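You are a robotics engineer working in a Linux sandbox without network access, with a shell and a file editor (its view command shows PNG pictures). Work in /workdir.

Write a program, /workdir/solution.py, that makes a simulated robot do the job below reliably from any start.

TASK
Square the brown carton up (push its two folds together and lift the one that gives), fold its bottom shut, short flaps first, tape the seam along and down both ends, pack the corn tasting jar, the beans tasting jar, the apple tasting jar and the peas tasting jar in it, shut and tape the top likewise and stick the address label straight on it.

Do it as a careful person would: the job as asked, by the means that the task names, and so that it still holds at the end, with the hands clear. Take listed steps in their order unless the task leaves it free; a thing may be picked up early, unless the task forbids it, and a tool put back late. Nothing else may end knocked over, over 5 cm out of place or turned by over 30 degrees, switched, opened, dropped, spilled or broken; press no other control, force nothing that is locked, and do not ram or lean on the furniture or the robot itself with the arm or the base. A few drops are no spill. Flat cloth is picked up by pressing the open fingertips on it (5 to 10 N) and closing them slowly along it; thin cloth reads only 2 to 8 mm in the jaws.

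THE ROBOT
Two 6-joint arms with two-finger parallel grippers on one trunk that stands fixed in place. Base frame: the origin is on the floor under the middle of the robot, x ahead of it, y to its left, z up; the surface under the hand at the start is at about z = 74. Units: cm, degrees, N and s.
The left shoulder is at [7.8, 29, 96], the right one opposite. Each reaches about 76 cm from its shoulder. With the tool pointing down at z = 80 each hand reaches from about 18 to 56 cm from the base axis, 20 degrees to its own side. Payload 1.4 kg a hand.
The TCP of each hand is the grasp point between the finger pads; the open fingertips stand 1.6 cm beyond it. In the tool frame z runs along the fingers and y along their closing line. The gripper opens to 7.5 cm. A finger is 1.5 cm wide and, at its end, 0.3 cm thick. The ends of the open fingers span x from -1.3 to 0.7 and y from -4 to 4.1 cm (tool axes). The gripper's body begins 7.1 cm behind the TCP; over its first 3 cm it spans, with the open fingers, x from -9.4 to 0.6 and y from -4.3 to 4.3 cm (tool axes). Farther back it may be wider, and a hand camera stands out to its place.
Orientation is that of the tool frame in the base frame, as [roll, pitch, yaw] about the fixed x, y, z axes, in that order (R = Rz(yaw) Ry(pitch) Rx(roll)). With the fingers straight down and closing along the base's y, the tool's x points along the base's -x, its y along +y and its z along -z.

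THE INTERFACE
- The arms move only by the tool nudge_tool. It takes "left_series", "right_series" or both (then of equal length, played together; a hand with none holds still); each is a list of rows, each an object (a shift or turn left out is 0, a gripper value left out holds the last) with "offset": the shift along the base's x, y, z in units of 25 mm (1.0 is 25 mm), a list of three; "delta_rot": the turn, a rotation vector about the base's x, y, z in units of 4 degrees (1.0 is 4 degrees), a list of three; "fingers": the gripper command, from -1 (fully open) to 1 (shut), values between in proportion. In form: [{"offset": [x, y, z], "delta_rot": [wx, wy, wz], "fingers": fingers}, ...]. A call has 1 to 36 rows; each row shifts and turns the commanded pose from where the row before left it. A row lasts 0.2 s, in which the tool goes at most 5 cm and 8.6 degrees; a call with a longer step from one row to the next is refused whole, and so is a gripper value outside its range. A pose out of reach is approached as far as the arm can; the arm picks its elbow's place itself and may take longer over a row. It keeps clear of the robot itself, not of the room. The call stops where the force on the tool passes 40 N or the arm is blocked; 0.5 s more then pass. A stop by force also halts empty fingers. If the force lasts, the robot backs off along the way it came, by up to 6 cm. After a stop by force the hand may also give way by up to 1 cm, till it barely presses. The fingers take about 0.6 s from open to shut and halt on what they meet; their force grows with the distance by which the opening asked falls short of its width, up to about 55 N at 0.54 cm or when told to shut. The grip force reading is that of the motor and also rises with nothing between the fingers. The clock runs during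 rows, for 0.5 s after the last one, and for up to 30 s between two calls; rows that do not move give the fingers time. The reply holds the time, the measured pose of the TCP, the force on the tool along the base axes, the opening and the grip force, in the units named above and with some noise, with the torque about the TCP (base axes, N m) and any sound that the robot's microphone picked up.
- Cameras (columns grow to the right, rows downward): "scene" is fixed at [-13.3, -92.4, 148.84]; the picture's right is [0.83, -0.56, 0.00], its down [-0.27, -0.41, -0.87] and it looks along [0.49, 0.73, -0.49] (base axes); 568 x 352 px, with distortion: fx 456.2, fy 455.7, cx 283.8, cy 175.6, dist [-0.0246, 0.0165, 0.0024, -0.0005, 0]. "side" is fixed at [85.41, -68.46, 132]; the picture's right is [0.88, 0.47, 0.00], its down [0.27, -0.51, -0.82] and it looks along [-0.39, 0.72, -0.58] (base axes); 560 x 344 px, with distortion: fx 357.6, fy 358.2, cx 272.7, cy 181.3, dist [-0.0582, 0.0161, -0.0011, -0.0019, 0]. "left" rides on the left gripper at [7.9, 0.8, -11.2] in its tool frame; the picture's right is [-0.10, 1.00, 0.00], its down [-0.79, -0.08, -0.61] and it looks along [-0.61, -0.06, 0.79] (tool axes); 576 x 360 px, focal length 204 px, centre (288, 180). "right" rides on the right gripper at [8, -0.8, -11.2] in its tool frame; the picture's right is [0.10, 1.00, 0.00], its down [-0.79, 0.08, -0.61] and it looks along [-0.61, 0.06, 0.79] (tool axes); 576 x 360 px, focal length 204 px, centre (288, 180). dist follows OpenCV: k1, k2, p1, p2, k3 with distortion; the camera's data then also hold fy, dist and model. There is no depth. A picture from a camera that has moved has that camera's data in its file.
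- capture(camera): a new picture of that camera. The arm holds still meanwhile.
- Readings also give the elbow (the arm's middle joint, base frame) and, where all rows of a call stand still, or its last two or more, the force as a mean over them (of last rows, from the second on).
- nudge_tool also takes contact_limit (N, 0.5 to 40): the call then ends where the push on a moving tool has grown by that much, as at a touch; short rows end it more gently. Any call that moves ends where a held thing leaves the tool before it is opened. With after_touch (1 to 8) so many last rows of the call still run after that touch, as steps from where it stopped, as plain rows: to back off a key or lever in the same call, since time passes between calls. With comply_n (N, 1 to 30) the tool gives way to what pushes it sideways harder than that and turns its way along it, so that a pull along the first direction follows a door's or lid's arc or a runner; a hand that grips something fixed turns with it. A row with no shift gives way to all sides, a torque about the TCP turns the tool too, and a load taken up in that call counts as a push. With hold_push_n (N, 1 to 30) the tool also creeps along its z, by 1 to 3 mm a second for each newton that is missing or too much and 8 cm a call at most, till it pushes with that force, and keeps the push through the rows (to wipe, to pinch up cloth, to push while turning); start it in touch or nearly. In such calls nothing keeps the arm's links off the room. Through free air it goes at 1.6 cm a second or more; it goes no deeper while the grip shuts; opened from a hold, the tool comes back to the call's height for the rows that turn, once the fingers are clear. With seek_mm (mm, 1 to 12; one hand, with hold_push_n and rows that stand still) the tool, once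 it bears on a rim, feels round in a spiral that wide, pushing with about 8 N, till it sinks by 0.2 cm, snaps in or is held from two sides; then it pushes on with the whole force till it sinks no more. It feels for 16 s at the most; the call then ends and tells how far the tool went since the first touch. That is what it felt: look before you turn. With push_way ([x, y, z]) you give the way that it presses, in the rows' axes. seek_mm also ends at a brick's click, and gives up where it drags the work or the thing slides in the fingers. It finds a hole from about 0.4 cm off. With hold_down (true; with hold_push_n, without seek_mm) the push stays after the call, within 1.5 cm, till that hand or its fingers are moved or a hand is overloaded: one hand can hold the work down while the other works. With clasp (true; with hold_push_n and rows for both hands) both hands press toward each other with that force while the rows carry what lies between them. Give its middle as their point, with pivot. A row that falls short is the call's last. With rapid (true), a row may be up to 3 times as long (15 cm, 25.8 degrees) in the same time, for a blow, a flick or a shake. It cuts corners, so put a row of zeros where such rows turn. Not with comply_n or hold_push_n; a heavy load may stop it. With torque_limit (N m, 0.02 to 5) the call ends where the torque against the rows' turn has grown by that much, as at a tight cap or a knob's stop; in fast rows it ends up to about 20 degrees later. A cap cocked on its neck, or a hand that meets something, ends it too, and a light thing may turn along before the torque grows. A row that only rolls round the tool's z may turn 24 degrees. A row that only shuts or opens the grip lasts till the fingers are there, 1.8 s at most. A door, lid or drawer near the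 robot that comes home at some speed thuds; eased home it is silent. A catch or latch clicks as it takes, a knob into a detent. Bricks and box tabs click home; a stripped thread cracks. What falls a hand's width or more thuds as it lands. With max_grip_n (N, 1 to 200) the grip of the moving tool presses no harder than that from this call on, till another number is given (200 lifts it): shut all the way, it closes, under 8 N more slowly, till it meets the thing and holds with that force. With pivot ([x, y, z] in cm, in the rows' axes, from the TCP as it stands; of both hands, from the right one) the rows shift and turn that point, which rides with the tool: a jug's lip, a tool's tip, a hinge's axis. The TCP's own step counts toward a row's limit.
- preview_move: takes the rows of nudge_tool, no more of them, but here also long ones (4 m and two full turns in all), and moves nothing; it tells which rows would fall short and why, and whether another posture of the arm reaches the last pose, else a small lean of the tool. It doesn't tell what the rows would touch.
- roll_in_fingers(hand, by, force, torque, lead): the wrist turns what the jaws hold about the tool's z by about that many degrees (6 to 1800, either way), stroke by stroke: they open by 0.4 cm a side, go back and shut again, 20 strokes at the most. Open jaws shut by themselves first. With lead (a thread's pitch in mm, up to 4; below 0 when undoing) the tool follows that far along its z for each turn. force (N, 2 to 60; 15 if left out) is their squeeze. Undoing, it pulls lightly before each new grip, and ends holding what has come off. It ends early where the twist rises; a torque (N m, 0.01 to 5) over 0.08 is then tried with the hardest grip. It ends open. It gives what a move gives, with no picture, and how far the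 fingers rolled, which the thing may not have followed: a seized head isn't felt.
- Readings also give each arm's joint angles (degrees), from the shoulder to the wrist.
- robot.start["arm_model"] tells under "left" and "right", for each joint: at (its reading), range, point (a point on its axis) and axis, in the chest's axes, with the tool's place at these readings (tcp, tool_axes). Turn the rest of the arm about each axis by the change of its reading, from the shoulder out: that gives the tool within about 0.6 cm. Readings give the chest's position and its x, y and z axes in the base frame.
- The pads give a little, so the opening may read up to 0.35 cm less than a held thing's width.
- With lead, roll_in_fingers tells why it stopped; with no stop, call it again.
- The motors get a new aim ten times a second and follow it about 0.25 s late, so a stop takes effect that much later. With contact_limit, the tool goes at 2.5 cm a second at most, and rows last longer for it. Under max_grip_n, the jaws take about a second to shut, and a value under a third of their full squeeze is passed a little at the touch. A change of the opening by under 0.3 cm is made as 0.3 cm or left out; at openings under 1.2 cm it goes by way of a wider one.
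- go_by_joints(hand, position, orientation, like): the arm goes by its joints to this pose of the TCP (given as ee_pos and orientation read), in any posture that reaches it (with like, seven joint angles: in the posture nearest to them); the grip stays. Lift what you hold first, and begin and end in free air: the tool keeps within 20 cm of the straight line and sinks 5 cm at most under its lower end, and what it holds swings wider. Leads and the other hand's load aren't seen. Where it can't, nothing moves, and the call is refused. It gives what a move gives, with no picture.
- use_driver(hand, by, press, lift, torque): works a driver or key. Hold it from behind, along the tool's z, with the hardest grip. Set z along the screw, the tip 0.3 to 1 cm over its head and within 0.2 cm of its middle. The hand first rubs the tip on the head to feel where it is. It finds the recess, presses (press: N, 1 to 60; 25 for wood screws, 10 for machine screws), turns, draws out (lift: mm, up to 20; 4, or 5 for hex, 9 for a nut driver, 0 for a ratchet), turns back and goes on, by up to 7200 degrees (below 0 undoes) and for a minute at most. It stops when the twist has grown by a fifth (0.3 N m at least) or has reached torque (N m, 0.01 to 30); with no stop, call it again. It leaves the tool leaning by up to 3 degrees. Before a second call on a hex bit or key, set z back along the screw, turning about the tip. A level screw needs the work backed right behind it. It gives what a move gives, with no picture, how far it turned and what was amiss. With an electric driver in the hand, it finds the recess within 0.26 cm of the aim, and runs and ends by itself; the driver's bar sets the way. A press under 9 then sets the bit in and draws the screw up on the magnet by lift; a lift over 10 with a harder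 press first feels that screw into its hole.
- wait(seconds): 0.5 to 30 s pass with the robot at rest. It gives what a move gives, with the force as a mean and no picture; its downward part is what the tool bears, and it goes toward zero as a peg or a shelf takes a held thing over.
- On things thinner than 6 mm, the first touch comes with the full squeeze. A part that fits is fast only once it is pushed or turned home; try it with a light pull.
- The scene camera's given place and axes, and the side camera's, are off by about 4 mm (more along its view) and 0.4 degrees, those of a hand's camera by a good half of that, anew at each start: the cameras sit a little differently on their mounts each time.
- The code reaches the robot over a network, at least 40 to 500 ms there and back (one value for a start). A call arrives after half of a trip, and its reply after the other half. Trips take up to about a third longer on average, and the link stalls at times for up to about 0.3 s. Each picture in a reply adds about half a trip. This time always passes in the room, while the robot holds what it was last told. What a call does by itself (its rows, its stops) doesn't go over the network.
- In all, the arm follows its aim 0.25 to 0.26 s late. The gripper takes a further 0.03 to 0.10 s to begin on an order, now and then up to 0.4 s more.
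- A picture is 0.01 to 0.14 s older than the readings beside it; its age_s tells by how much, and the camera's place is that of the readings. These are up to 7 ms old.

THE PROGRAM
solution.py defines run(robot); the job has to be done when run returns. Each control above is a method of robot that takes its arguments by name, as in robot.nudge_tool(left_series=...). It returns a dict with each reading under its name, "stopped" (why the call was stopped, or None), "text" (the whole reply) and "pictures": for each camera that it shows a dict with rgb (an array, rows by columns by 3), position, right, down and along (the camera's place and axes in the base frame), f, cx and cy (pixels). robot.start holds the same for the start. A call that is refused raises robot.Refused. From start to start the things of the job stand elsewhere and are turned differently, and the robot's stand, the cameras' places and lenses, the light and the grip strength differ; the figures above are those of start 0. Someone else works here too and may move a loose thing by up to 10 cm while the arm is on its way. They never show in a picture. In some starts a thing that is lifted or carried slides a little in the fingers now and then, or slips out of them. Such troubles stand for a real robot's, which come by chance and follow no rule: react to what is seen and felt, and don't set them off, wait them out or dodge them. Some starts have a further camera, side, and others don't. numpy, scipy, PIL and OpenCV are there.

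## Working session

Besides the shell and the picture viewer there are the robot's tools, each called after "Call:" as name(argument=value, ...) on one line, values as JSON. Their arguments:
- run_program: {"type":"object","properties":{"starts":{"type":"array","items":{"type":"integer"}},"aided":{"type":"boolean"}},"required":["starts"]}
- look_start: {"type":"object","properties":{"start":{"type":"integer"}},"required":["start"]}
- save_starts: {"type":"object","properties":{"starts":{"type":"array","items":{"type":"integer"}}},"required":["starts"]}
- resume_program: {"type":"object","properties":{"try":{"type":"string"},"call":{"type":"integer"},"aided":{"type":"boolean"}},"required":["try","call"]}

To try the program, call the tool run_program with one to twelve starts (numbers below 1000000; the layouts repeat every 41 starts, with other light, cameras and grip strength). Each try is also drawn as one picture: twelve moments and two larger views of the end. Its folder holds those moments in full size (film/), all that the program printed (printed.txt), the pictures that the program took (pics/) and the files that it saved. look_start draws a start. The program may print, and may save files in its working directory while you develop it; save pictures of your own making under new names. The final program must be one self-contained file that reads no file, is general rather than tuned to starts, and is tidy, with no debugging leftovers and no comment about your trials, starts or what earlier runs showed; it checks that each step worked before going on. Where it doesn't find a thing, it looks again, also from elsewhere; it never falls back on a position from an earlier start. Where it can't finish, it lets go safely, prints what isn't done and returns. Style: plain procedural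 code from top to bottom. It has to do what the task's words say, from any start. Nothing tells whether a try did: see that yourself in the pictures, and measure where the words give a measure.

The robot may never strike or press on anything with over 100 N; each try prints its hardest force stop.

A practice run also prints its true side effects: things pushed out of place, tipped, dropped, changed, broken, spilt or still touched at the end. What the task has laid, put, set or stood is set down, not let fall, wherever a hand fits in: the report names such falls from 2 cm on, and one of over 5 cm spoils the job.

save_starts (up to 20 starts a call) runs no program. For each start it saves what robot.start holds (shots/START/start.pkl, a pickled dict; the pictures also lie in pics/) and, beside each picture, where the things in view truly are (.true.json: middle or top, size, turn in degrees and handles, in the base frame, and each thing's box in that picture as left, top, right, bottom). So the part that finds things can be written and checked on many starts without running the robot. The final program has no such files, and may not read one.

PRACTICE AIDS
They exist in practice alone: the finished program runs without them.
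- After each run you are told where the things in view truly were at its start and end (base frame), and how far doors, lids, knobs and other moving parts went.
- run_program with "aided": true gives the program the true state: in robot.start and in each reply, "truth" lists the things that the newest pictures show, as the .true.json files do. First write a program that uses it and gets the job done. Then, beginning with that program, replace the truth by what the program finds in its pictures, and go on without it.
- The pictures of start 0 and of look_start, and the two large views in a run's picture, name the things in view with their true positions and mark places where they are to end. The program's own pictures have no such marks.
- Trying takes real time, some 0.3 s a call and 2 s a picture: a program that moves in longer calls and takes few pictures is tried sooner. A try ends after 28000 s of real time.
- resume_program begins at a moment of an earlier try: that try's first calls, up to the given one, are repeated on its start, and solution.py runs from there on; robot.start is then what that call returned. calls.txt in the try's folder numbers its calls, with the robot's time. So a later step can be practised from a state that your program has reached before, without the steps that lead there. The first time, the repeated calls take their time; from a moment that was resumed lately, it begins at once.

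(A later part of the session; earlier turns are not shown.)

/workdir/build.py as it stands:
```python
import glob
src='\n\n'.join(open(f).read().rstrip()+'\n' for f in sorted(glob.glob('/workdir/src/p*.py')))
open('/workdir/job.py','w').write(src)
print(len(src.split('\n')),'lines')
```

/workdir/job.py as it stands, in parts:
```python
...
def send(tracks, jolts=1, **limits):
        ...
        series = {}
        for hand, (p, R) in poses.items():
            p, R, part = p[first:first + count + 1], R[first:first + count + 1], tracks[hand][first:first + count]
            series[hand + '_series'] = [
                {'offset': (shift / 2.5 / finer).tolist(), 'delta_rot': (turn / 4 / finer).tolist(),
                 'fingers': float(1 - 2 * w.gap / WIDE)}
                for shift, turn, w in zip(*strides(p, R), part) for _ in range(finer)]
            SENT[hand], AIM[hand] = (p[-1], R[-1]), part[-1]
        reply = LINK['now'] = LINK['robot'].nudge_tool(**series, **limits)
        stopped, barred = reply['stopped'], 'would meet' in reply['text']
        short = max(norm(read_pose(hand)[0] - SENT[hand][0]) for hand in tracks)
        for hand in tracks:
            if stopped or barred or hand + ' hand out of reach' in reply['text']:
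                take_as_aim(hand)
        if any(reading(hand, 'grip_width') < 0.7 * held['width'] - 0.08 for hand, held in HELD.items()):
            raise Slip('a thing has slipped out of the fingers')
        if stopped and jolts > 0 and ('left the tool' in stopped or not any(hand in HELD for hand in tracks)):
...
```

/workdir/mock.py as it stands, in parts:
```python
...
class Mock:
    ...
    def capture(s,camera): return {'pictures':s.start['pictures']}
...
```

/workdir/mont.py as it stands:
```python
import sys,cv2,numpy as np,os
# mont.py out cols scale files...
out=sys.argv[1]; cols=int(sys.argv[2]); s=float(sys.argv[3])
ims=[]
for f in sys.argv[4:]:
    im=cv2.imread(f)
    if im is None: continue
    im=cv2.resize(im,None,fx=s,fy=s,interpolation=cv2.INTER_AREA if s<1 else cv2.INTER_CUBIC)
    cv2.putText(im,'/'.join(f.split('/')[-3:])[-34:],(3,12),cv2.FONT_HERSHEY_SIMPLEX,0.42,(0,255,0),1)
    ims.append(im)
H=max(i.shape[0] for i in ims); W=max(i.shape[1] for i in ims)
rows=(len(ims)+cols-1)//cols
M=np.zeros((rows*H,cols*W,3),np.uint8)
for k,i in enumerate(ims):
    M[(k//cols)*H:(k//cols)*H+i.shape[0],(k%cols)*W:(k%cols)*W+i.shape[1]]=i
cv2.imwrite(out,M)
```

```bash
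cd /workdir; cat src/p8*.py
```

```text
# ---------------------------------------------------------------- taping

ROLLER = np.array([14.2, -5.05, 76.9])      # the middle of the gun's roller, as the gun lies
GUN_BALLS = np.array([level(3.9 * X + Y + 2.8 * heading(a), 76.9) for a in range(0, 360, 60)] + [(9, -3.5, 76.9), (13, -3, 76.9)])
HANDLE = np.array([-9.85, -1.85, 76.6]) + CUBE * [5.35, 1.1, 1.6]       # the corners of its red handle
GUN_HULL = np.array([level(middle + radius * heading(a), z) for middle, radius in ((3.8 * X + Y, 5.5), (ROLLER, 1.2))
                     for a in range(0, 360, 20) for z in (74.1, 79.4)] + list(HANDLE))
RED_SPOTS = np.array([*product(np.linspace(-14.8, -5, 5), (-2.6, -1.1), (75.4, 77.8)), *product((2, 6), (-1, 3), [79.3])])
ORANGE_SPOTS = np.array([level(p, z) for z in (74.9, 78.8)
                         for p in [3.8 * X + Y + 5 * heading(a) for a in range(0, 360, 45)] + [(10, -4.8), (13, -5.5)]])
GUN_RESTS = ((0, 0), (6, 90), (0, 180), (22, -90))      # the pitches and rolls at which it can rest
END = 11.05                                 # from the carton's middle to the roller's, when that is on a short wall


def frame_of(name):
    return level(PLACE[name], 0), spin(Z, PLACE[name][2])


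def gun_in_hand(slid=None):
    """The gun's frame in the tool's, when it has slid along and turned about the tool's axes since it was taken."""
    slid = HELD['right']['slid'] if slid is None else slid
    (offset, turn), swung = HELD['right']['taken'], Rotation.from_rotvec(slid[3:], degrees=True).as_matrix()
    return slid[:3] + swung @ offset, swung @ turn


def holding_gun(origin, axes, force=(0, 0, 0), at=None):
    """The waypoint that puts the gun's frame there."""
    offset, turn = gun_in_hand()
    return way(origin - axes @ turn.T @ offset, axes @ turn.T, 0, force, at)


def gun_frame(w, slid=None):
    offset, turn = gun_in_hand(slid)
    return w.p + w.R @ offset, w.R @ turn


def see_gun():
    """Measures how the gun sits in the fingers: by its edges, or by its red handle if it has slid far; False then."""
    def overlap(slid):
        origin, axes = gun_frame(now, slid)
        hull = cv2.convexHull(project(view, origin + HANDLE @ axes.T).astype(np.float32))
        common = cv2.intersectConvexConvex(hull, red)[0]
        return common / (cv2.contourArea(hull) + cv2.contourArea(red) - common)

    held, now = HELD.pop('right'), here('right')
    view, HELD['right'] = look('right'), held
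    mask = view['tone'][..., 1] - LINK['wood']['right'][1] > 1
    blobs = cv2.findContours(mask.astype(np.uint8), cv2.RETR_EXTERNAL, cv2.CHAIN_APPROX_SIMPLE)[0]
    need(blobs, 'the tape gun is not seen in the hand')
    red = cv2.convexHull(max(blobs, key=cv2.contourArea)).astype(np.float32)
    slid = fit([view], lambda x: placed(KINDS['gun'].shape, *gun_frame(now, x)), held['slid'], [0.4, 0.1, 0.4, 0.7, 4, 0.7])[0]
    if overlap(slid) < 0.6:
        guesses = np.array(list(product(np.arange(-3, 3.1, 0.5), [0], np.arange(-1, 4.1, 0.5), [0], range(-12, 90, 3), [0])))
        slid = max(guesses, key=lambda x: overlap(x) - 0.02 * norm(x[:3]))
    held['slid'], (offset, turn) = slid, gun_in_hand(slid)
    held['balls'][:, :3] = offset + GUN_BALLS @ turn.T
    return abs(slid[4]) < 7 and norm(slid[:3]) < 1.5


def gun_grip():
    """The hand above and at the gun's handle; to pick up a dropped gun it may lean otherwise than for taping."""
    def plan(lean):
        at = way(origin + axes @ [-6, -1.85, 76.1], axes @ tool(0, lean), 4.9)
        return [shifted(at, 9 * Z), at]

    (origin, axes), leans = frame_of('gun'), range(-10, 51, 10) if 'gun home' in PLACE else [30]
    return plan(*choose('right', plan, product(leans), solids('gun', 'table'), lambda lean: abs(lean - 30) / 60)[0])


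def lift_gun(above, at, origin, axes):
    """Goes down to the handle of the gun that has this frame and comes up again; True if the gun comes too."""
    if gets_to('right', shifted(at, 2.2 * Z), 1):
        go('right', at, step=0.5)
        if abs(set_jaws('right', 0, 5, max_grip_n=200) - at.gap + 2.7) < 0.8:
            hold('right', at, 4.1, origin + axes @ [3.5, 0, 76.9], origin + GUN_BALLS @ axes.T, 2.9)
            HELD['right'].update(taken=((origin - at.p) @ at.R, at.R.T @ axes), slid=np.zeros(6))
            del SOLID['gun']
        else:
            set_jaws('right', at.gap)
    go('right', shifted(above, gap=AIM['right'].gap), step=1.2)
    return 'right' in HELD


def take_gun():
    for _ in range(3):
        above, at = approach('right', gun_grip, lambda hand: look_again('gun', hand))
        PLACE.setdefault('gun home', PLACE['gun'])
        if lift_gun(above, at, *frame_of('gun')):
            return
    need(False, 'the tape gun is not gripped')


def carry_gun(goal):
    """Takes the gun to the waypoint; it must sit in the fingers before and after as it was taken."""
    if see_gun():
        travel('right', goal, step=3)
        if see_gun():
            return
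    raise Slip('the tape gun has slid in the fingers')


def put_gun_back():
    """A gun that has swung down in the fingers is set on its nose and lowered round that in a loose grip."""
    def nose_down(angle):
        turn = spin(axes[:, 1], angle)
        return holding_gun(nose + turn @ (origin - nose), turn @ axes)._replace(R=axes @ HELD['right']['taken'][1].T)

    PLACE['gun'] = PLACE['gun home']
    origin, axes = frame_of('gun')
    nose = origin + axes @ level(ROLLER, TABLE)
    see_gun()
    travel('right', shifted(nose_down(HELD['right']['slid'][4]), 9 * Z), step=3)
    see_gun()
    swung = max(0, HELD['right']['slid'][4])
    first, touching, *lowered, down = map(nose_down, np.r_[6 + 1.5 * swung, np.linspace(0.8 * swung, 0, 4)])
    go('right', first, step=1.5)
    go('right', touching, step=0.35, turn=1)
    if swung > 4:
        set_jaws('right', 0, max_grip_n=12)
    go('right', *lowered, down, way(down.p, down.R, 0, -2.5 * Z, level(PLACE['gun'], 77)), step=0.35, turn=1)
    del HELD['right']
    AIM['right'] = down
    set_jaws('right', 5.5, max_grip_n=200)
    note('gun', PLACE.pop('gun home'))
    go('right', shifted(AIM['right'], 9 * Z), step=2)


def carton_top():
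    return carton_frame()[0] + (HINGE[1] + 0.18) * Z


def rolling_way(ahead, up, lean, forward=0, down=0):
    """The gun's roller over the seam, so far ahead of and above the middle of the top, pushing forward and down."""
    yaw = CARTON['state'][2]
    roller, axes = carton_top() + ahead * heading(yaw) + up * Z, spin(Z, yaw) @ spin(Y, 90 - lean) @ spin(X, 90)
    return holding_gun(roller - axes @ ROLLER, axes, forward * heading(yaw) - down * Z, roller)


def roll(*spots, step=0.4):
    """Moves the roller through these spots and returns how far ahead and how high it has got."""
    go('right', *[rolling_way(*spot) for spot in spots], step=step, turn=5 * step)
    origin, axes = gun_frame(here('right'))
    return ((origin + axes @ ROLLER - carton_top()) @ carton_frame()[1])[::2]


def steadying_ways(spots, skews, forward, gun_ways):
    """The left hand's way down to press on the top against the gun, a finger on each side of one of these spots."""
    def plan(ahead, aside, skew, lean):
        R, spot = tool(yaw + skew, lean), carton_top() + carton_frame()[1] @ [ahead, aside, 0]
        gap = 3 if aside else 4.7 / np.cos(skew * DEG)
        w = way(spot - R @ [0.6, 0, 1.6], R, gap, forward * heading(yaw) - 26 * Z, spot)
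        return [shifted(w, 6.5 * Z), shifted(w, Z)] + [w] * len(gun_ways)

    yaw, options = CARTON['state'][2], [spot + grip for spot in spots for grip in product(skews, range(20, 66, 5))]
    grip, _ = choose('left', plan, options, others(), lambda ahead, aside, skew, lean: (abs(ahead) + lean / 10) / 10,
                     near=[carton_boxes(np.r_[CARTON['state'][:4], [90] * 4])], other=gun_ways[:1] * 2 + gun_ways)
    return plan(*grip)[:3]


def steady_carton(above, touching, pressing):
    travel('left', above)
    go('left', touching, step=0.5)
    for share in (0.65, 0.82, 1):
        go('left', pressing._replace(push=share * pressing.push), step=0.35)
        if reading('left', 'force')[2] > 27:
            break


def stop_steadying():
    pressing = AIM['left']
    if pressing.push.any():
        go('left', shifted(pressing, 0.7 * Z), shifted(pressing, Z - 3 * pressing.R[:, 2]), step=1.2)
    park('left')


def tape_wall(wall, first, last, force):
    """Rolls along an end wall from one (height, lean) to another, pressing harder till the tape is heard to unroll."""
    down = np.sign(force)
    for force in force + down * np.array([0, 2, 4]):
        roll((wall, *first), (wall, *first, 0.75 * force))
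        ahead, _ = roll((wall, first[0] - down / 2, first[1], force, down), (wall, *last, force, down))
        if heard('rip') and abs(ahead - wall) < 1.5:
            return ahead, force
        roll((wall, *last), (1.15 * wall, *last), (1.15 * wall, *first), step=0.8)
    need(False, 'the tape does not stick to an end of the carton')


def tape_far_end():
    """Sticks the tape on the far wall and rolls it up and over the rim; returns how far ahead that wall is felt."""
    roll((END + 2.5, -1, 28), (END + 2, -5.7, 19), step=1.5)
    wall, force = tape_wall(END, (-5.7, 17), (-1.3, 24), -6.5)
    for up in np.arange(-0.9, 1.6, 0.35):
        ahead, height = roll((END, up, 25, 0.8 * force, -1))
        if wall - ahead > 0.3:
            break
    over = height + 1.8 - np.sqrt(1.44 - (1.2 - np.clip(wall - ahead, 0, 1.2)) ** 2)
    for lift in (0.2, 0.6, 1.0):
        if roll((wall - 1, over + lift, 26, -3), (wall - 2.3, over + lift, 26, -2, 6))[0] < wall - 1.3:
            return wall
    need(False, 'the tape gun does not get over the carton\'s rim')


def tape_near_end(wall):
    """Rolls the tape over the near rim and down the wall, and tips the gun till its blade cuts."""
    over = roll((wall + 3, 1.2, 51, -1.5, 9))[1]
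    roll((wall + 1.6, over, 51, -1.5, 6))
    over = np.clip(over, 0.5, 1.7)
    for wall in wall - np.arange(0, 2.5, 0.6):
        if roll((wall, over - 3, 51))[1] < over - 1.8:
            break
    wall, force = tape_wall(wall, (over - 3, 51), (over - 7.3, 49), 8.5)
    for lean in range(44, 25, -3):
        roll((wall, over - 7.2, lean, 0.9 * force, 1))
        if heard('snap'):
            roll((wall, over - 7, lean), (wall - 2.5, over - 7, lean - 4), (wall - 2.5, 2, 28), step=1)
            return
    need(False, 'the tape is not cut')


def run_tape():
    first = [rolling_way(END + 2.5, 3.5, 33), rolling_way(END, -5, 17, -8), rolling_way(5, 1.2, 24, 0, 14)]
    spots = list(product((-3, -4.5, -6), [0]))
    steady_carton(*approach('left', lambda: steadying_ways(spots, range(-50, 1, 10), 3, first), see_from_here))
    note_carton(np.r_[CARTON['state'][:4], [90] * 4])
    carry_gun(rolling_way(END + 2.5, 3.5, 33))
    see_from_here(None, 2)
    wall = tape_far_end() - 2 * END
    roll((7.5, 1.2, 25, -1.5, 11), (5, 1.2, 24, -1.5, 14))
    stop_steadying()
    roll((-4, 1.2, 36, -1.5, 14), (-6, 1.2, 51, -1.5, 9))
    last = [rolling_way(-6, 1.2, 51), rolling_way(-END, -5, 51, 8), rolling_way(-END, -5, 30, 8)]
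    steady_carton(*steadying_ways(product((1, 3, 5), (2, 3.5)), range(-80, 1, 10), -3, last))
    tape_near_end(wall)
    CARTON['taped'] = True
    note_carton(np.r_[CARTON['state'][:4], [90] * 4])
    stop_steadying()


def tape_shown(views, start, end, out):
    """How much more orange than the card beside it each stretch of this line is, on the face that looks out so.

    A stretch that no view shows gets NaN.
    """
    origin, axes = carton_top(), carton_frame()[1]
    points = origin + (np.linspace(start, end, 6)[:, None] + np.outer([-0.6, 0, 0.6, -5.6, -4.8, 4.8, 5.6], Y)) @ axes.T
    shown = np.full(6, np.nan)
    for view in views:
        pixels = project(view, points)
        seen = (sample(view['clear'], pixels) > 990) & (unit(view['at'] - points) @ axes @ out > 0.2)
        orange = sample(view['tone'], pixels)[..., 1:].sum(-1)
        if seen[:, 3:].sum() > 3:
            shown = np.fmax(shown, np.where(seen, orange, np.nan)[:, :3].min(1) - np.median(orange[:, 3:][seen[:, 3:]]))
    return shown


def seam_is_taped():
    """Whether the tape shows along the top and down the near end; the far end is heard to stick."""
    views = []
    for back, turn in ((9.85, -15), (0, 15), (5, -45)):
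        views += [glance('right', carton_top() - back * heading(CARTON['state'][2]), 22, turn)] + fixed_views()
        see_carton('right', 0.7, 0, views)
        shown = np.r_[tape_shown(views, -8 * X, 8 * X, Z), tape_shown(views, (-9.85, 0, -1.2), (-9.85, 0, -3), -X)]
        if (shown > 0.5).all():
            break
    return not (shown < 0.5).any()


def taping_place():
    """The right wrist only gets round both ends of the carton if that stands just so."""
    radius, turn = (43.5, -20.5) if CARTON['stance'] == 'on legs' else (44.3, -14.5)
    return clear_place(radius, 30, turn, carton_top() * Z + [(14.3, 0, -3.5), (18.2, 0, 5.5), (1.5, 8.8, -4)])


def fallen_frame(pose):
    """The frame of a gun that touches the table; the pose is its x, y, yaw, pitch and roll."""
    axes = spin(Z, pose[..., 2]) @ spin(Y, -pose[..., 3]) @ spin(X, pose[..., 4])
    lowest = (axes[..., 2, :] @ GUN_HULL.T).min(-1, keepdims=True)
    return np.concatenate([pose[..., :2] - 76.9 * axes[..., :2, 2], TABLE - lowest], -1), axes


def gun_colours(view):
    """For each pixel, how well a red and an orange part of the gun would agree with it."""
    _, red, yellow = np.moveaxis(view['tone'] - LINK['wood'][view['camera']], -1, 0)
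    agreement = np.select([(red - yellow > 0.7)[..., None] & (red > 0.2)[..., None] & (red > 3 * yellow)[..., None],
                           (np.minimum(red + yellow, 3 * yellow) > 0.6)[..., None]], [[1, 0], [0, 1]], -0.2)
    return cv2.blur((agreement * (view['clear'] > 990)[..., None]).astype(np.float32), (5, 5))


def search_fallen_gun(views, middle, rest):
    """The pose with this pitch and roll that agrees best with the colours in the views, and how well (up to 1)."""
    colours, poses = [gun_colours(view) for view in views], np.array([np.r_[middle, rest]])
    for count, spread in [(20000, 14)] + [(1000, 5 * 0.75 ** k) for k in range(12)]:
        tried = poses[RNG.integers(len(poses), size=count)] + RNG.normal(0, spread, (count, 5)) * [1, 1, 8, 0, 0]
        poses = np.r_[poses, tried]
        origins, axes = fallen_frame(poses)
        scores = np.mean([sample(colour[..., k], project(view, origins[:, None] + spots @ axes.swapaxes(1, 2))).mean(1)
                          for view, colour in zip(views, colours) for k, spots in enumerate((RED_SPOTS, ORANGE_SPOTS))], 0)
        poses = poses[np.argsort(-scores)[:40]]
    return poses[0], scores.max()


def find_fallen_gun():
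    """The pose in which the gun has come to rest."""
    middle, views = level(PLACE['gun'], TABLE + 3), []
    SOLID['gun'] = [box(middle, (18, 18, 8))]
    for turn in (0, 35, -35, 70, -70):
        views += [glance('right', middle, 34, turn)] + fixed_views()
        *_, (_, second), (pose, best) = sorted((search_fallen_gun(views, PLACE['gun'], rest) for rest in GUN_RESTS),
                                               key=lambda result: result[1])
        pose, score = fit(views, lambda x: placed(KINDS['gun'].shape, *fallen_frame(x)), pose, [0.4, 0.4, 2, 2, 2])
        middle = level(np.clip(pose[:3], PLACE['gun'] - 9, PLACE['gun'] + 9), TABLE + 3)
        if turn and best > max(0.2, 1.12 * second) and score > 0.25:
            note('gun', level(pose, wrap(pose[2])))
            return pose
    need(False, 'the fallen tape gun is not found')


def turn_gun_over(pose, pitch, rolled):
    """Takes the fallen gun by its handle and sets it down near its place, pitched and rolled so."""
    def plan(lean, *offset):
        at = way(origin + axes @ [-6.8, -1.85, 76.6] - 0.3 * Z, tool(pose[2], lean), 4.9 + abs(axes[2, 1]))
        there, turn = fallen_frame(np.r_[PLACE['gun home'] + offset, pitch, rolled])
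        down = way(there + turn @ axes.T @ (at.p - origin), turn @ axes.T @ at.R, 0)
        return [shifted(at, 9 * Z), at, shifted(down, 8 * Z), down, shifted(down, Z - 6 * down.R[:, 2], at.gap)]

    (origin, axes), options = fallen_frame(pose), product(range(20, 51, 10), (-12, -6, 0), (-6, 0, 6), range(-60, 61, 20))
    above, at, over, down, clear = plan(*choose('right', plan, options, solids('gun', 'table'),
                                                lambda lean, x, y, yaw: (abs(x) + abs(y) + abs(yaw) / 5) / 60)[0])
    travel('right', above)
    if lift_gun(above, at, origin, axes):
        travel('right', over, step=3)
        go('right', shifted(down, 1.5 * Z), step=1.5)
        go('right', down, step=0.35)
        del HELD['right']
        PLACE['gun'] = down.p
        release('right', clear)


def regain_gun():
    """After a slip: takes the left hand off the carton, and picks the gun up if it has fallen."""
    if 'right' in HELD and reading('right', 'grip_width') < 1.4:
        PLACE['gun'] = dropped()
    if AIM['left'].push.any():
        go('left', shifted(AIM['left'], 6.5 * Z), step=1.2)
    if not CARTON['taped']:
        note_carton(folded([LEFT, RIGHT], 55))
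    park('left')
    for _ in range(6):
        if 'right' in HELD:
            return
        pose = find_fallen_gun()
        if pose[4] > 135:
            turn_gun_over(pose, 22, -103)
        elif abs(pose[4]) > 45:
            turn_gun_over(pose, 0, 22 * np.sign(pose[4]))
        else:
            take_gun()
    need(False, 'the fallen tape gun is not picked up')


def tape_seam():
    for _ in range(6):
        try:
            if 'gun home' in PLACE:
                regain_gun()
            else:
                shift_carton(taping_place())
                take_gun()
                run_tape()
            put_gun_back()
        except Slip:
            continue
        if CARTON['taped']:
            if seam_is_taped():
                return
            note_carton(folded([LEFT, RIGHT], 75), CARTON['stance'])
            see_from_here('right', [3, 15, 3, 15])
    need(False, 'the seam is not taped')
```

View /workdir/runs/160_start246/film.png

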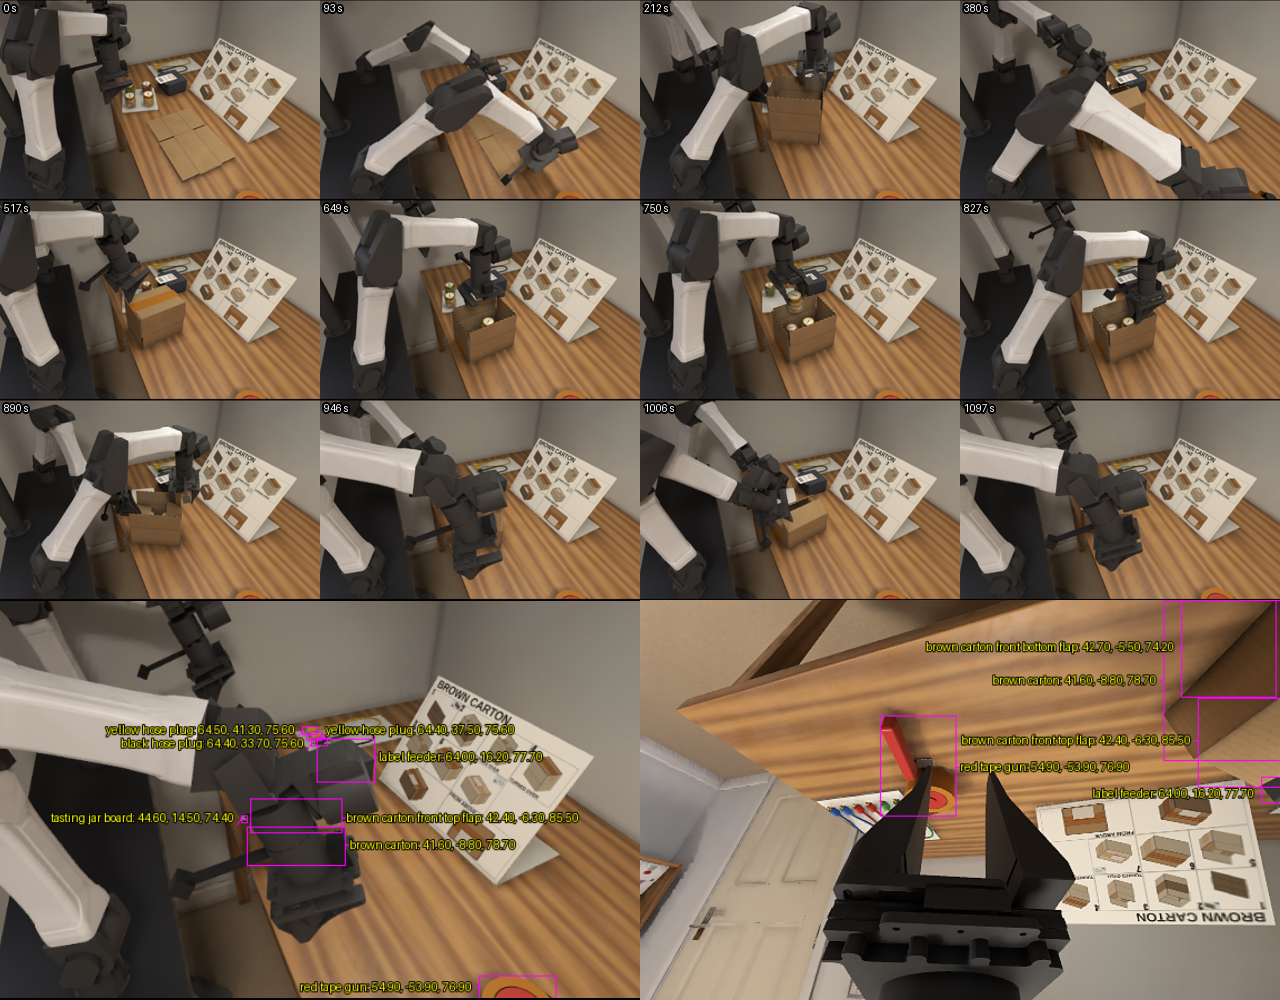

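View /workdir/runs/160_start248/film.png

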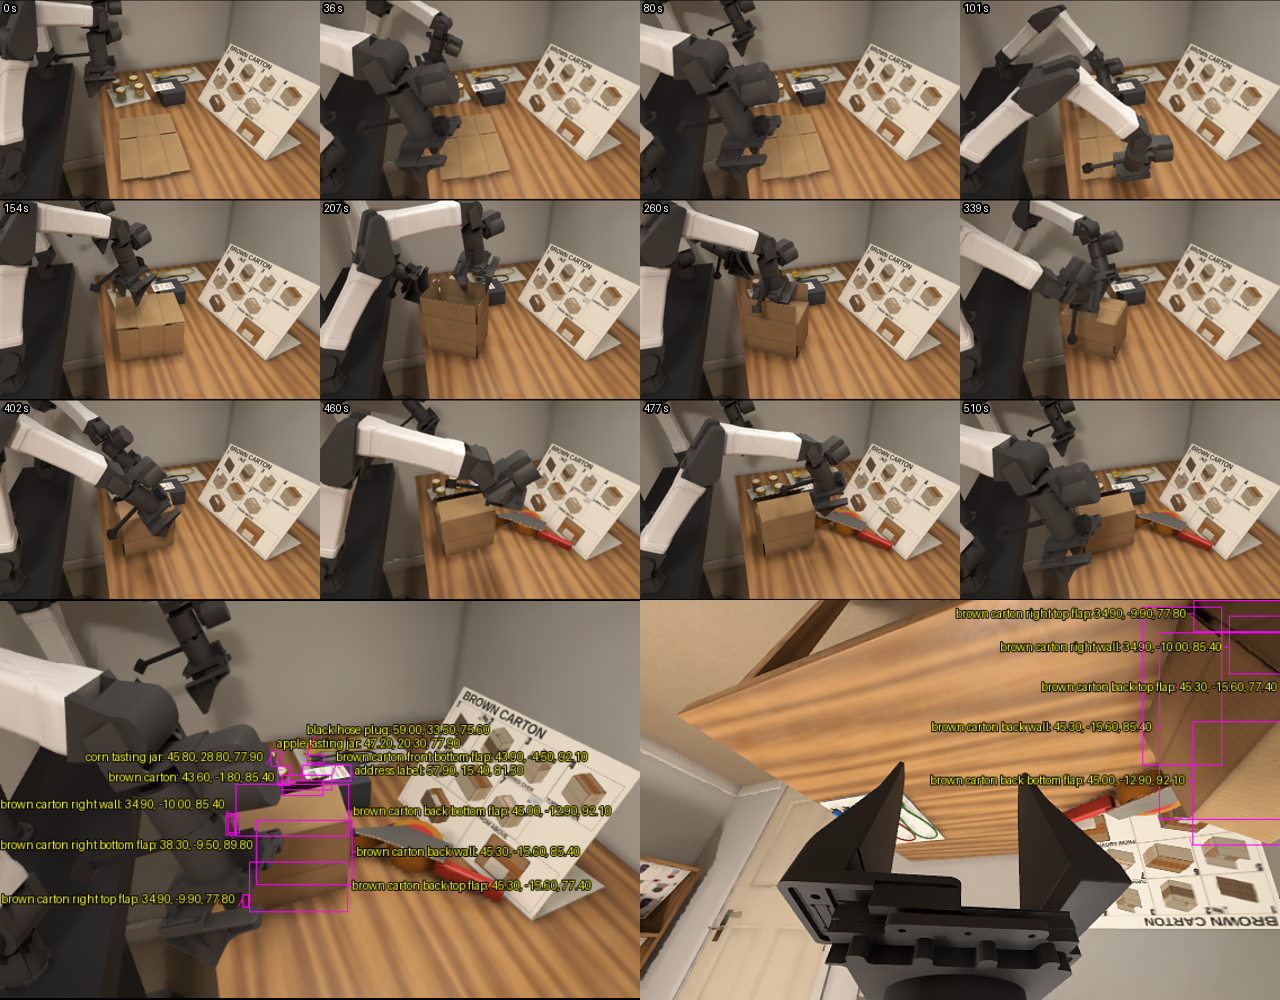

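```bash
cd /workdir; cat tmp/pic.py; sed -n '215,262p' runs/160_start248/calls.txt | tr '\n' ';' | sed 's/nudge_tool/N/g; s/capture/C/g'; echo; ls runs/160_start248/pics | grep png | tail -30 | tr '\n' ' '; echo; sed -n '540,600p' runs/160_start246/calls.txt | tr '\n' ';' | sed 's/nudge_tool/N/g; s/capture/C/g'; echo;  ls runs/160_start246/pics | grep png | tail -50 | tr '\n' ' '
```

```text
from replay import *
run=sys.argv[1]; C=captures(run); print(*[C[int(n)] for n in sys.argv[2:]])
215 421.0 s C;216 422.4 s N;217 424.7 s N;218 426.6 s N;219 428.8 s N;220 431.3 s N;221 433.6 s N;222 434.0 s C;223 434.6 s C;224 435.2 s C;225 435.8 s C;226 437.5 s N;227 438.6 s N;228 441.7 s N;229 446.0 s N;230 447.8 s N;231 449.5 s N;232 449.9 s C;233 453.9 s N;234 457.3 s N;235 460.2 s N;236 461.9 s N;237 464.6 s N;238 465.1 s C;239 465.7 s C;240 466.4 s C;241 469.4 s N;242 469.9 s C;243 470.5 s C;244 471.1 s C;245 476.0 s N;246 476.4 s C;247 477.0 s C;248 477.7 s C;249 483.9 s N;250 484.3 s C;251 484.9 s C;252 485.5 s C;253 492.9 s N;254 493.3 s C;255 494.0 s C;256 494.6 s C;257 501.4 s N;258 503.1 s N;259 504.3 s N;260 505.4 s N;261 506.9 s N;262 510.0 s N;
225_scene.png 226_side.png 229_left.png 230_right.png 231_scene.png 232_side.png 239_right.png 240_scene.png 241_side.png 243_right.png 250_left.png 251_right.png 252_scene.png 253_side.png 260_right.png 267_right.png 268_scene.png 269_side.png 271_right.png 272_scene.png 273_side.png 275_right.png 276_scene.png 277_side.png 279_right.png 280_scene.png 281_side.png 283_right.png 284_scene.png 285_side.png 
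540 904.4 s N;541 906.1 s N;542 908.8 s N;543 912.1 s N;544 914.2 s N;545 915.9 s N;546 918.8 s N;547 920.7 s N;548 922.2 s N;549 924.0 s N;550 926.6 s N;551 926.8 s C;552 927.1 s C;553 927.5 s C;554 927.8 s C;555 928.3 s C;556 928.7 s C;557 929.0 s C;558 929.3 s C;559 930.6 s N;560 932.4 s N;561 935.1 s N;562 938.0 s N;563 939.1 s N;564 940.1 s N;565 941.6 s N;566 943.1 s N;567 944.8 s N;568 945.1 s C;569 945.4 s C;570 945.7 s C;571 946.0 s C;572 950.5 s N;573 953.6 s N;574 960.4 s N;575 971.1 s wait;576 974.6 s N;577 977.5 s N;578 979.6 s N;579 979.8 s C;580 980.1 s C;581 980.4 s C;582 983.7 s N;583 986.5 s N;584 986.7 s C;585 987.0 s C;586 987.4 s C;587 987.7 s C;588 988.2 s C;589 988.6 s C;590 988.9 s C;591 989.2 s C;592 990.5 s N;593 992.8 s N;594 995.3 s N;595 998.4 s N;596 1002.0 s N;597 1005.0 s N;598 1005.4 s C;599 1005.8 s C;600 1006.1 s C;
560_side.png 566_left.png 567_right.png 568_scene.png 569_side.png 573_left.png 574_right.png 575_scene.png 576_side.png 588_left.png 589_right.png 590_scene.png 591_side.png 592_left.png 593_right.png 594_scene.png 595_side.png 605_left.png 606_right.png 607_scene.png 608_side.png 616_right.png 617_scene.png 618_side.png 621_left.png 622_right.png 623_scene.png 624_side.png 625_left.png 626_right.png 627_scene.png 628_side.png 635_right.png 636_scene.png 637_side.png 639_right.png 646_left.png 647_right.png 648_scene.png 649_side.png 650_left.png 651_right.png 652_scene.png 653_side.png 660_right.png 662_right.png 663_left.png 664_right.png 665_scene.png 666_side.png 
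```

```bash
cd /workdir; cat mk.sh; ./mk.sh "" 99; wc -l solution.py; cat replay.py
```

```text
#!/bin/bash
# mk.sh START NSTEPS [extra code]
cd /workdir; python3 build.py
cat > solution.py <<F
import sys,os; sys.path.insert(0,'/workdir'); os.environ['FROM']='$1' and 'start$1'
from dev import *
def run(robot):
    log_checks(); log_label(); $3
    practise(robot,steps()[:$2])
F
2483 lines
5 solution.py
from mock import *
import glob,json
def captures(run):
    n=[int(l.split()[0]) for l in open('/workdir/runs/%s/calls.txt'%run) if 'capture' in l]; f=sorted(glob.glob('/workdir/runs/%s/pics/*.png'%run),key=lambda f:int(f.split('/')[-1].split('_')[0]))
    return dict(zip(n[::-1],f[::-1]))
def picture(f):
    d=json.load(open(f[:-4]+'.json')); d['rgb']=cv2.imread(f)[...,::-1].copy(); return f[:-4].split('_')[-1],d
def true_things(run,n): 
    f=captures(run)[n][:-4]+'.true.json'; return {t['name']:t for t in json.load(open(f))['things']}
LOOK=job.look
def views_of(run,a,b,gap=7.5):
    C=captures(run); M=LINK['robot']; P=[picture(C[n]) for n in sorted(C) if a<=n<=b]; out=[]; S={}
    if os.path.exists('/workdir/runs/%s/looks.pkl'%run):
        f=open('/workdir/runs/%s/looks.pkl'%run,'rb')
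        while f.peek(1): x=pickle.load(f); S[x[0]]=x[1:]
    def pose(c,d):
        s=M.start; p0=s['pictures'][c]; R0=Rotation.from_euler('xyz',s[c+'_orientation'],degrees=True).as_matrix(); A=lambda d:Rotation.from_matrix(np.c_[d['right'],d['down'],d['along']]).as_matrix()
        R=A(d)@A(p0).T@R0; p=np.array(d['position'])-R@R0.T@(np.array(p0['position'])-s[c+'_ee_pos']); M.P[c]=(p,Rotation.from_matrix(R)); M.w[c]=gap; LINK['now']=M.reply(); SENT[c]=(p,R)
    for c,d in P:
        if c in HANDS and len(P)<8: pose(c,d)
    for n,(c,d) in zip([n for n in sorted(C) if a<=n<=b],P):
        if n in S:
            LINK['now']=S[n][0]
            for k in STATE: getattr(job,k).clear(); getattr(job,k).update(S[n][1][k])
        elif c in HANDS: pose(c,d)
        M.capture=lambda camera:{'pictures':{c:d}}; out.append(LOOK(c))
    return out
def overlay(v,*shapes,scale=1):
    im=cv2.resize(v['rgb'][...,::-1],None,fx=scale,fy=scale)
    for sh,col in zip(shapes,((0,0,255),(0,255,0))):
        for e in sh[0][profiles(v,sh,3)[0]]: a,b=((project(v,e)+.5)*scale*16-8).astype(int); cv2.line(im,tuple(a),tuple(b),col,1,16,4)
    return im
```

```bash
cd /workdir; R=runs/160_start248/pics; ./py mont.py tmp/a.png 3 0.9 $R/260_right.png $R/267_right.png $R/268_scene.png $R/269_side.png $R/271_right.png $R/275_right.png $R/279_right.png $R/283_right.png $R/285_side.png;  R=runs/160_start246/pics; ./py mont.py tmp/b.png 3 0.9 $R/591_side.png $R/608_side.png $R/618_side.png $R/624_side.png $R/637_side.png $R/649_side.png $R/660_right.png $R/662_right.png $R/666_side.png
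```

```text
(no output)
```

View /workdir/tmp/a.png

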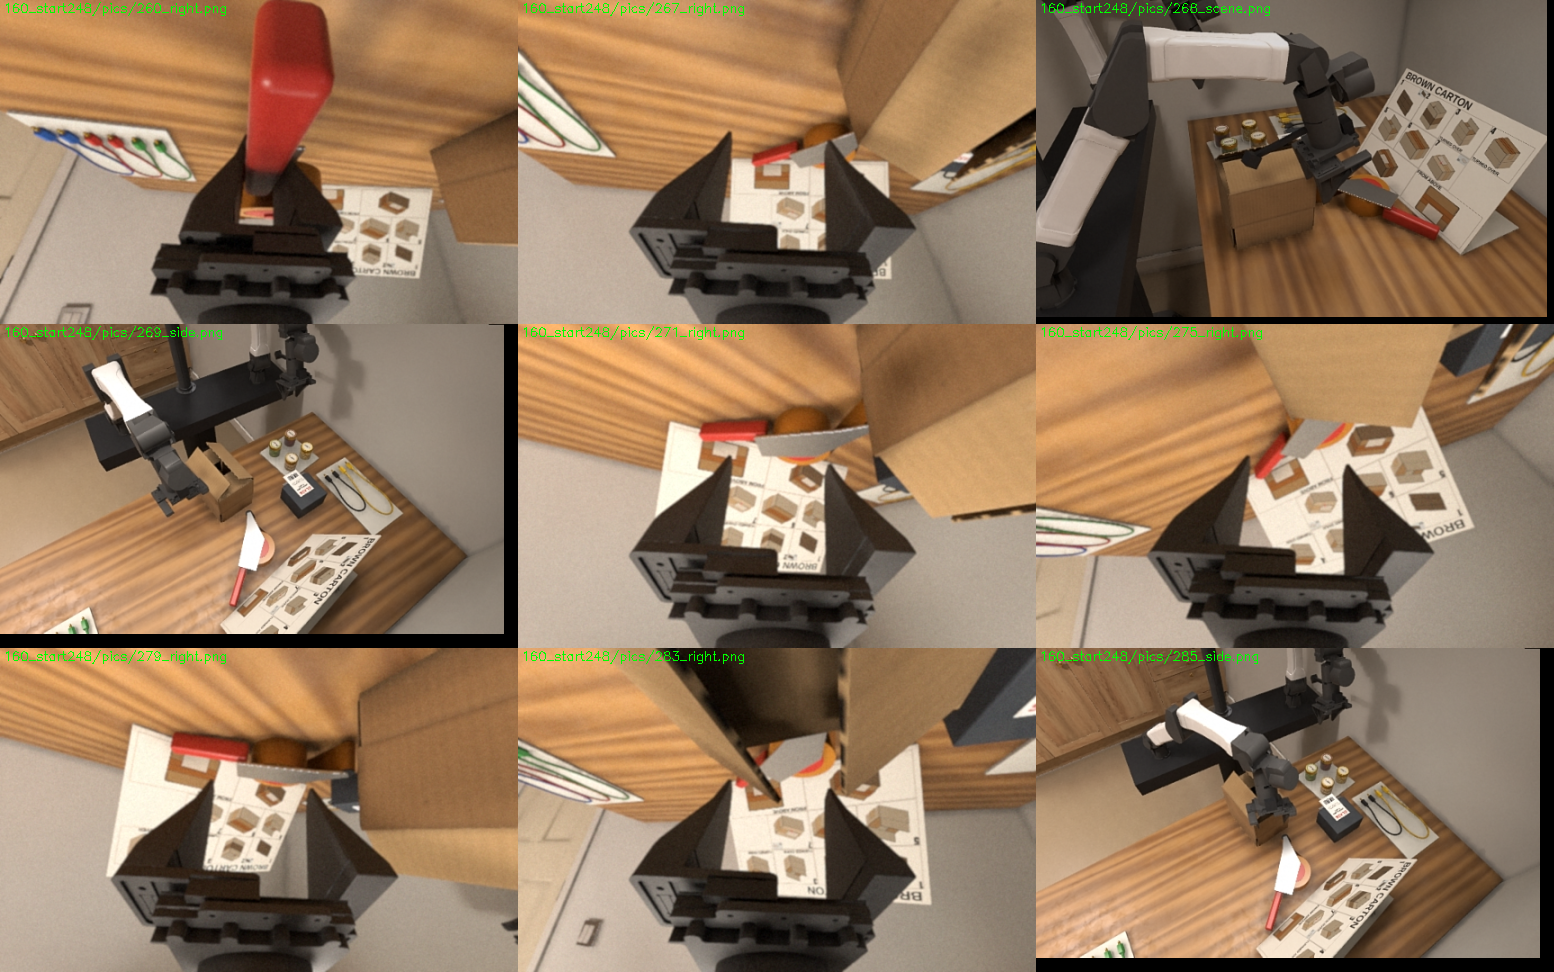

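View /workdir/tmp/b.png

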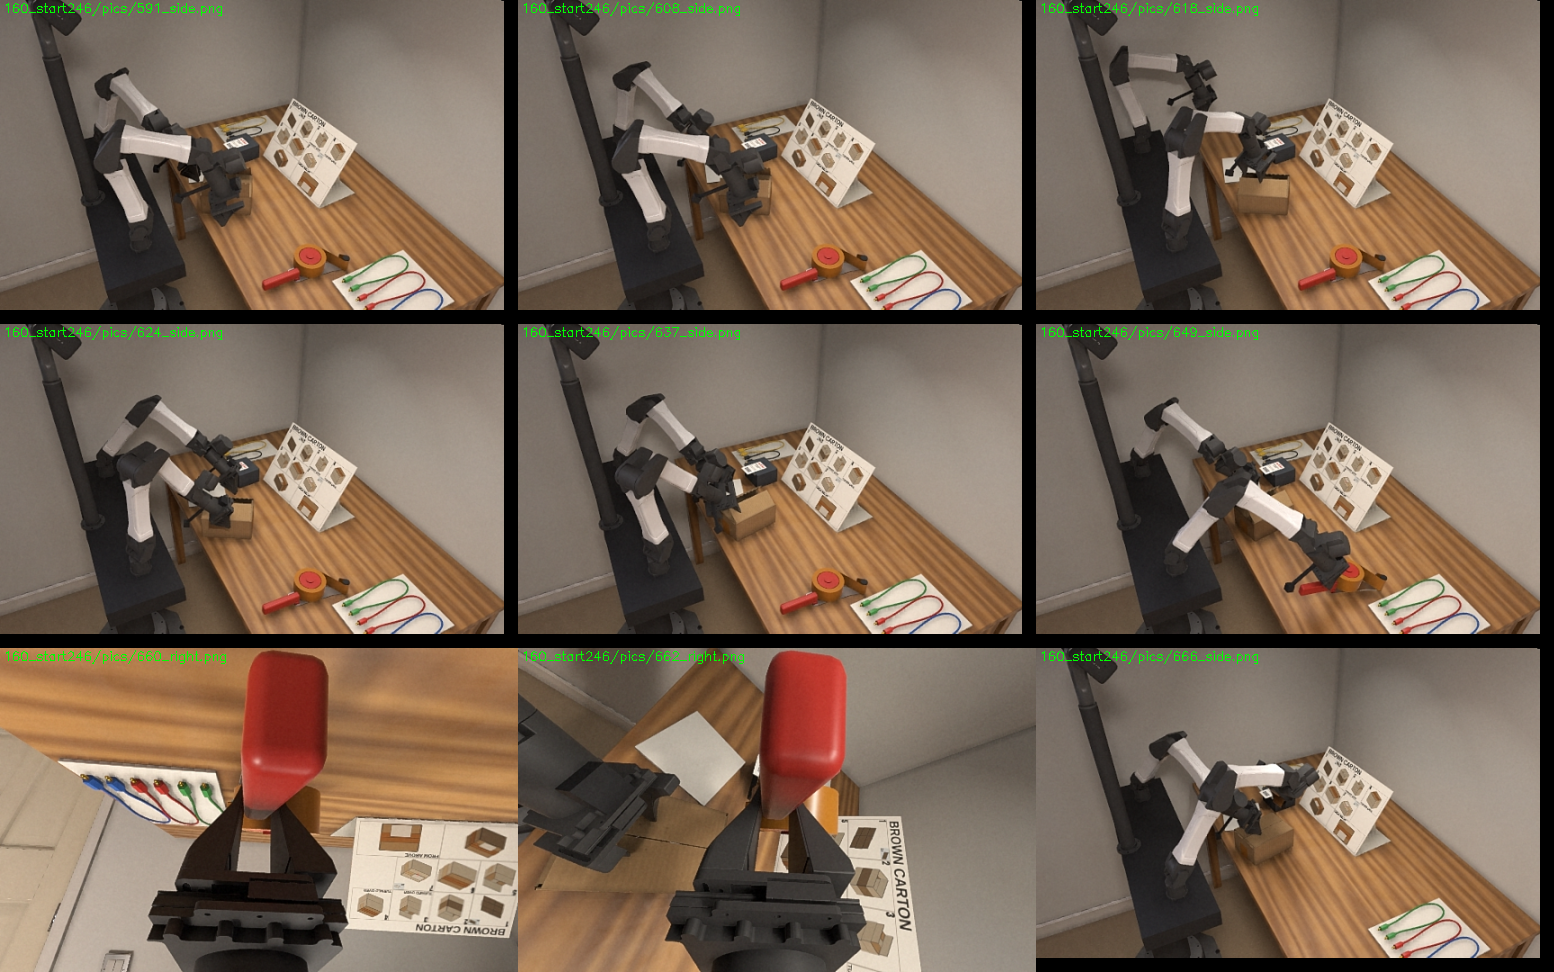

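Call:
run_program(starts=[246], aided=true)

```text
start 246: the program ran to its end; ended at 1223 s after 680 calls; force stops 0; side effects: none; picture: runs/161_start246/film.png
truly, at the start (base frame, cm): corn tasting jar middle [47.7, 7.6, 77.9], turned 75.0 degrees; brown carton inside top [49.9, -12.7, 81.1], turned -87.0 degrees; beans tasting jar middle [50.0, 16.2, 77.9], turned 75.0 degrees; apple tasting jar middle [39.4, 9.8, 77.9], turned 75.0 degrees; peas tasting jar middle [41.7, 18.5, 77.9], turned 75.0 degrees; address label middle [60.7, 15.8, 81.5], turned -85.0 degrees; brown carton left bottom flap middle [46.2, -10.1, 74.8], turned to 0.0 degrees (shut 90.0, open 0.0); tasting jar board middle [44.7, 13.0, 74.4], turned 75.0 degrees; brown carton front bottom flap middle [45.9, -12.8, 74.2], turned to 0.0 degrees (shut 90.0, open 0.0); brown carton left wall middle [53.8, -9.7, 74.8], turned to 2.0 degrees (shut 90.0, open 0.0); brown carton back bottom flap middle [46.5, -26.3, 75.0], turned to 0.0 degrees (shut 90.0, open 0.0); brown carton right bottom flap middle [47.0, -29.1, 74.4], turned to -0.0 degrees (shut 90.0, open 0.0); brown carton back wall middle [54.5, -26.0, 75.0], turned to 178.0 degrees (shut 90.0, open 0.0); brown carton left top flap middle [61.4, -9.4, 74.8], turned to 0.0 degrees (shut 90.0, open 0.0); label feeder middle [64.0, 16.2, 77.7], turned -85.0 degrees; brown carton front top flap middle [61.9, -12.1, 74.2], turned to 0.0 degrees (shut 90.0, open 0.0)
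truly, at the end (base frame, cm): brown carton middle [47.0, -16.3, 78.7], turned -165.0 degrees; address label middle [44.1, -6.4, 83.5], turned -75.0 degrees; brown carton right top flap middle [39.2, -11.2, 82.9], turned to 89.9 degrees (shut 90.0, open 0.0); brown carton front top flap middle [46.1, -12.9, 83.3], turned to 90.2 degrees (shut 90.0, open 0.0); brown carton back top flap middle [44.3, -6.2, 83.3], turned to 90.3 degrees (shut 90.0, open 0.0); brown carton right wall middle [35.8, -12.1, 78.7], turned to 89.9 degrees (shut 90.0, open 0.0); brown carton back wall middle [43.4, -2.9, 78.7], turned to 90.1 degrees (shut 90.0, open 0.0); tasting jar board middle [44.7, 13.0, 74.4], turned 75.0 degrees; label feeder middle [64.0, 16.2, 77.7], turned -85.0 degrees; carton leaflet middle [83.6, -9.1, 87.3], turned -86.0 degrees
truly, parts that move: brown carton left bottom flap turns from 90 (shut) to 0 (open) degrees: 0 at the start, 0 to 108.4 on the way, 89.7 at the end; brown carton front bottom flap turns from 90 (shut) to 0 (open) degrees: 0 at the start, -1 to 90.4 on the way, 90 at the end; brown carton left wall turns from 90 (shut) to 0 (open) degrees: 2 at the start, 2 to 135 on the way, 89.9 at the end; brown carton back bottom flap turns from 90 (shut) to 0 (open) degrees: 0 at the start, -20.4 to 90.4 on the way, 90 at the end; brown carton right bottom flap turns from 90 (shut) to 0 (open) degrees: -0 at the start, -0 to 100.8 on the way, 89.6 at the end; brown carton back wall turns from 90 (shut) to 0 (open) degrees: 178 at the start, 45 to 178 on the way, 90.1 at the end; brown carton left top flap turns from 90 (shut) to 0 (open) degrees: 0 at the start, 0 to 105.7 on the way, 89.9 at the end; brown carton front top flap turns from 90 (shut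) to 0 (open) degrees: 0 at the start, -1.9 to 90.4 on the way, 90.2 at the end
done
```

```bash
cd /workdir; cat > solution.py <<'F'
def run(robot):
    print(robot.start['text'][:1500])
    for c in ('scene','side','left','right'):
        r=robot.capture(camera=c)
        for t in r.get('truth',[]):
            if 'carton' in t['name'] or 'gun' in t['name']: print(c,{k:v for k,v in t.items() if k not in('box',)})
F
grep -n "" runs/161_start246/log.txt | sed -n '1,200p' | grep -A14 "== folded2" | cut -c1-220
```

```text
61:== folded2 n560 t984
62:see 0.44 n566 t990 est 44.7 -10.6 y-30 s93 87 52 88 52 | true d0.3 -0.3 0.0 r0 0 1 s89 87 52 87 52
63:see 0.38 n575 t1006 est 44.6 -9.2 y15 s93 88 51 83 53 | true d0.6 -0.3 0.0 r0 0 0 s89 87 51 87 52
64:see 0.48 n588 t1023 est 44.4 -9.1 y15 s93 91 51 84 52 | true d0.8 -0.5 0.0 r0 0 -1 s89 87 51 87 52
65:inhand 595 0.53 [-0.2  0.   0.6] True
66:inhand 597 0.51 [ 0.2 -0.3  0.2] True
67:see 0.39 n601 t1042 est 44.7 -9.4 y14 s92 90 91 91 91 | true d0.5 -0.2 0.0 r0 0 0 s89 90 90 90 90
68:  NOTE 623 heard: rip, snap, rip
69:  NOTE 626 heard: snap
70:inhand 630 0.54 [ 0.2 -0.2 -0.1] True
71:inhand 632 0.52 [ 0.2 -0.2  1. ] True
72:see 0.45 n641 t1130 est 44.8 -9.3 y14 s92 90 90 90 90 | true d0.4 -0.2 0.0 r0 0 0 s89 90 90 90 90
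73:shown [1.43 1.41 1.39 1.43 1.41 1.43]
74:shown [1.1  1.07 1.12 1.16 1.17 1.22]
75:== taped2 n642 t1133
```

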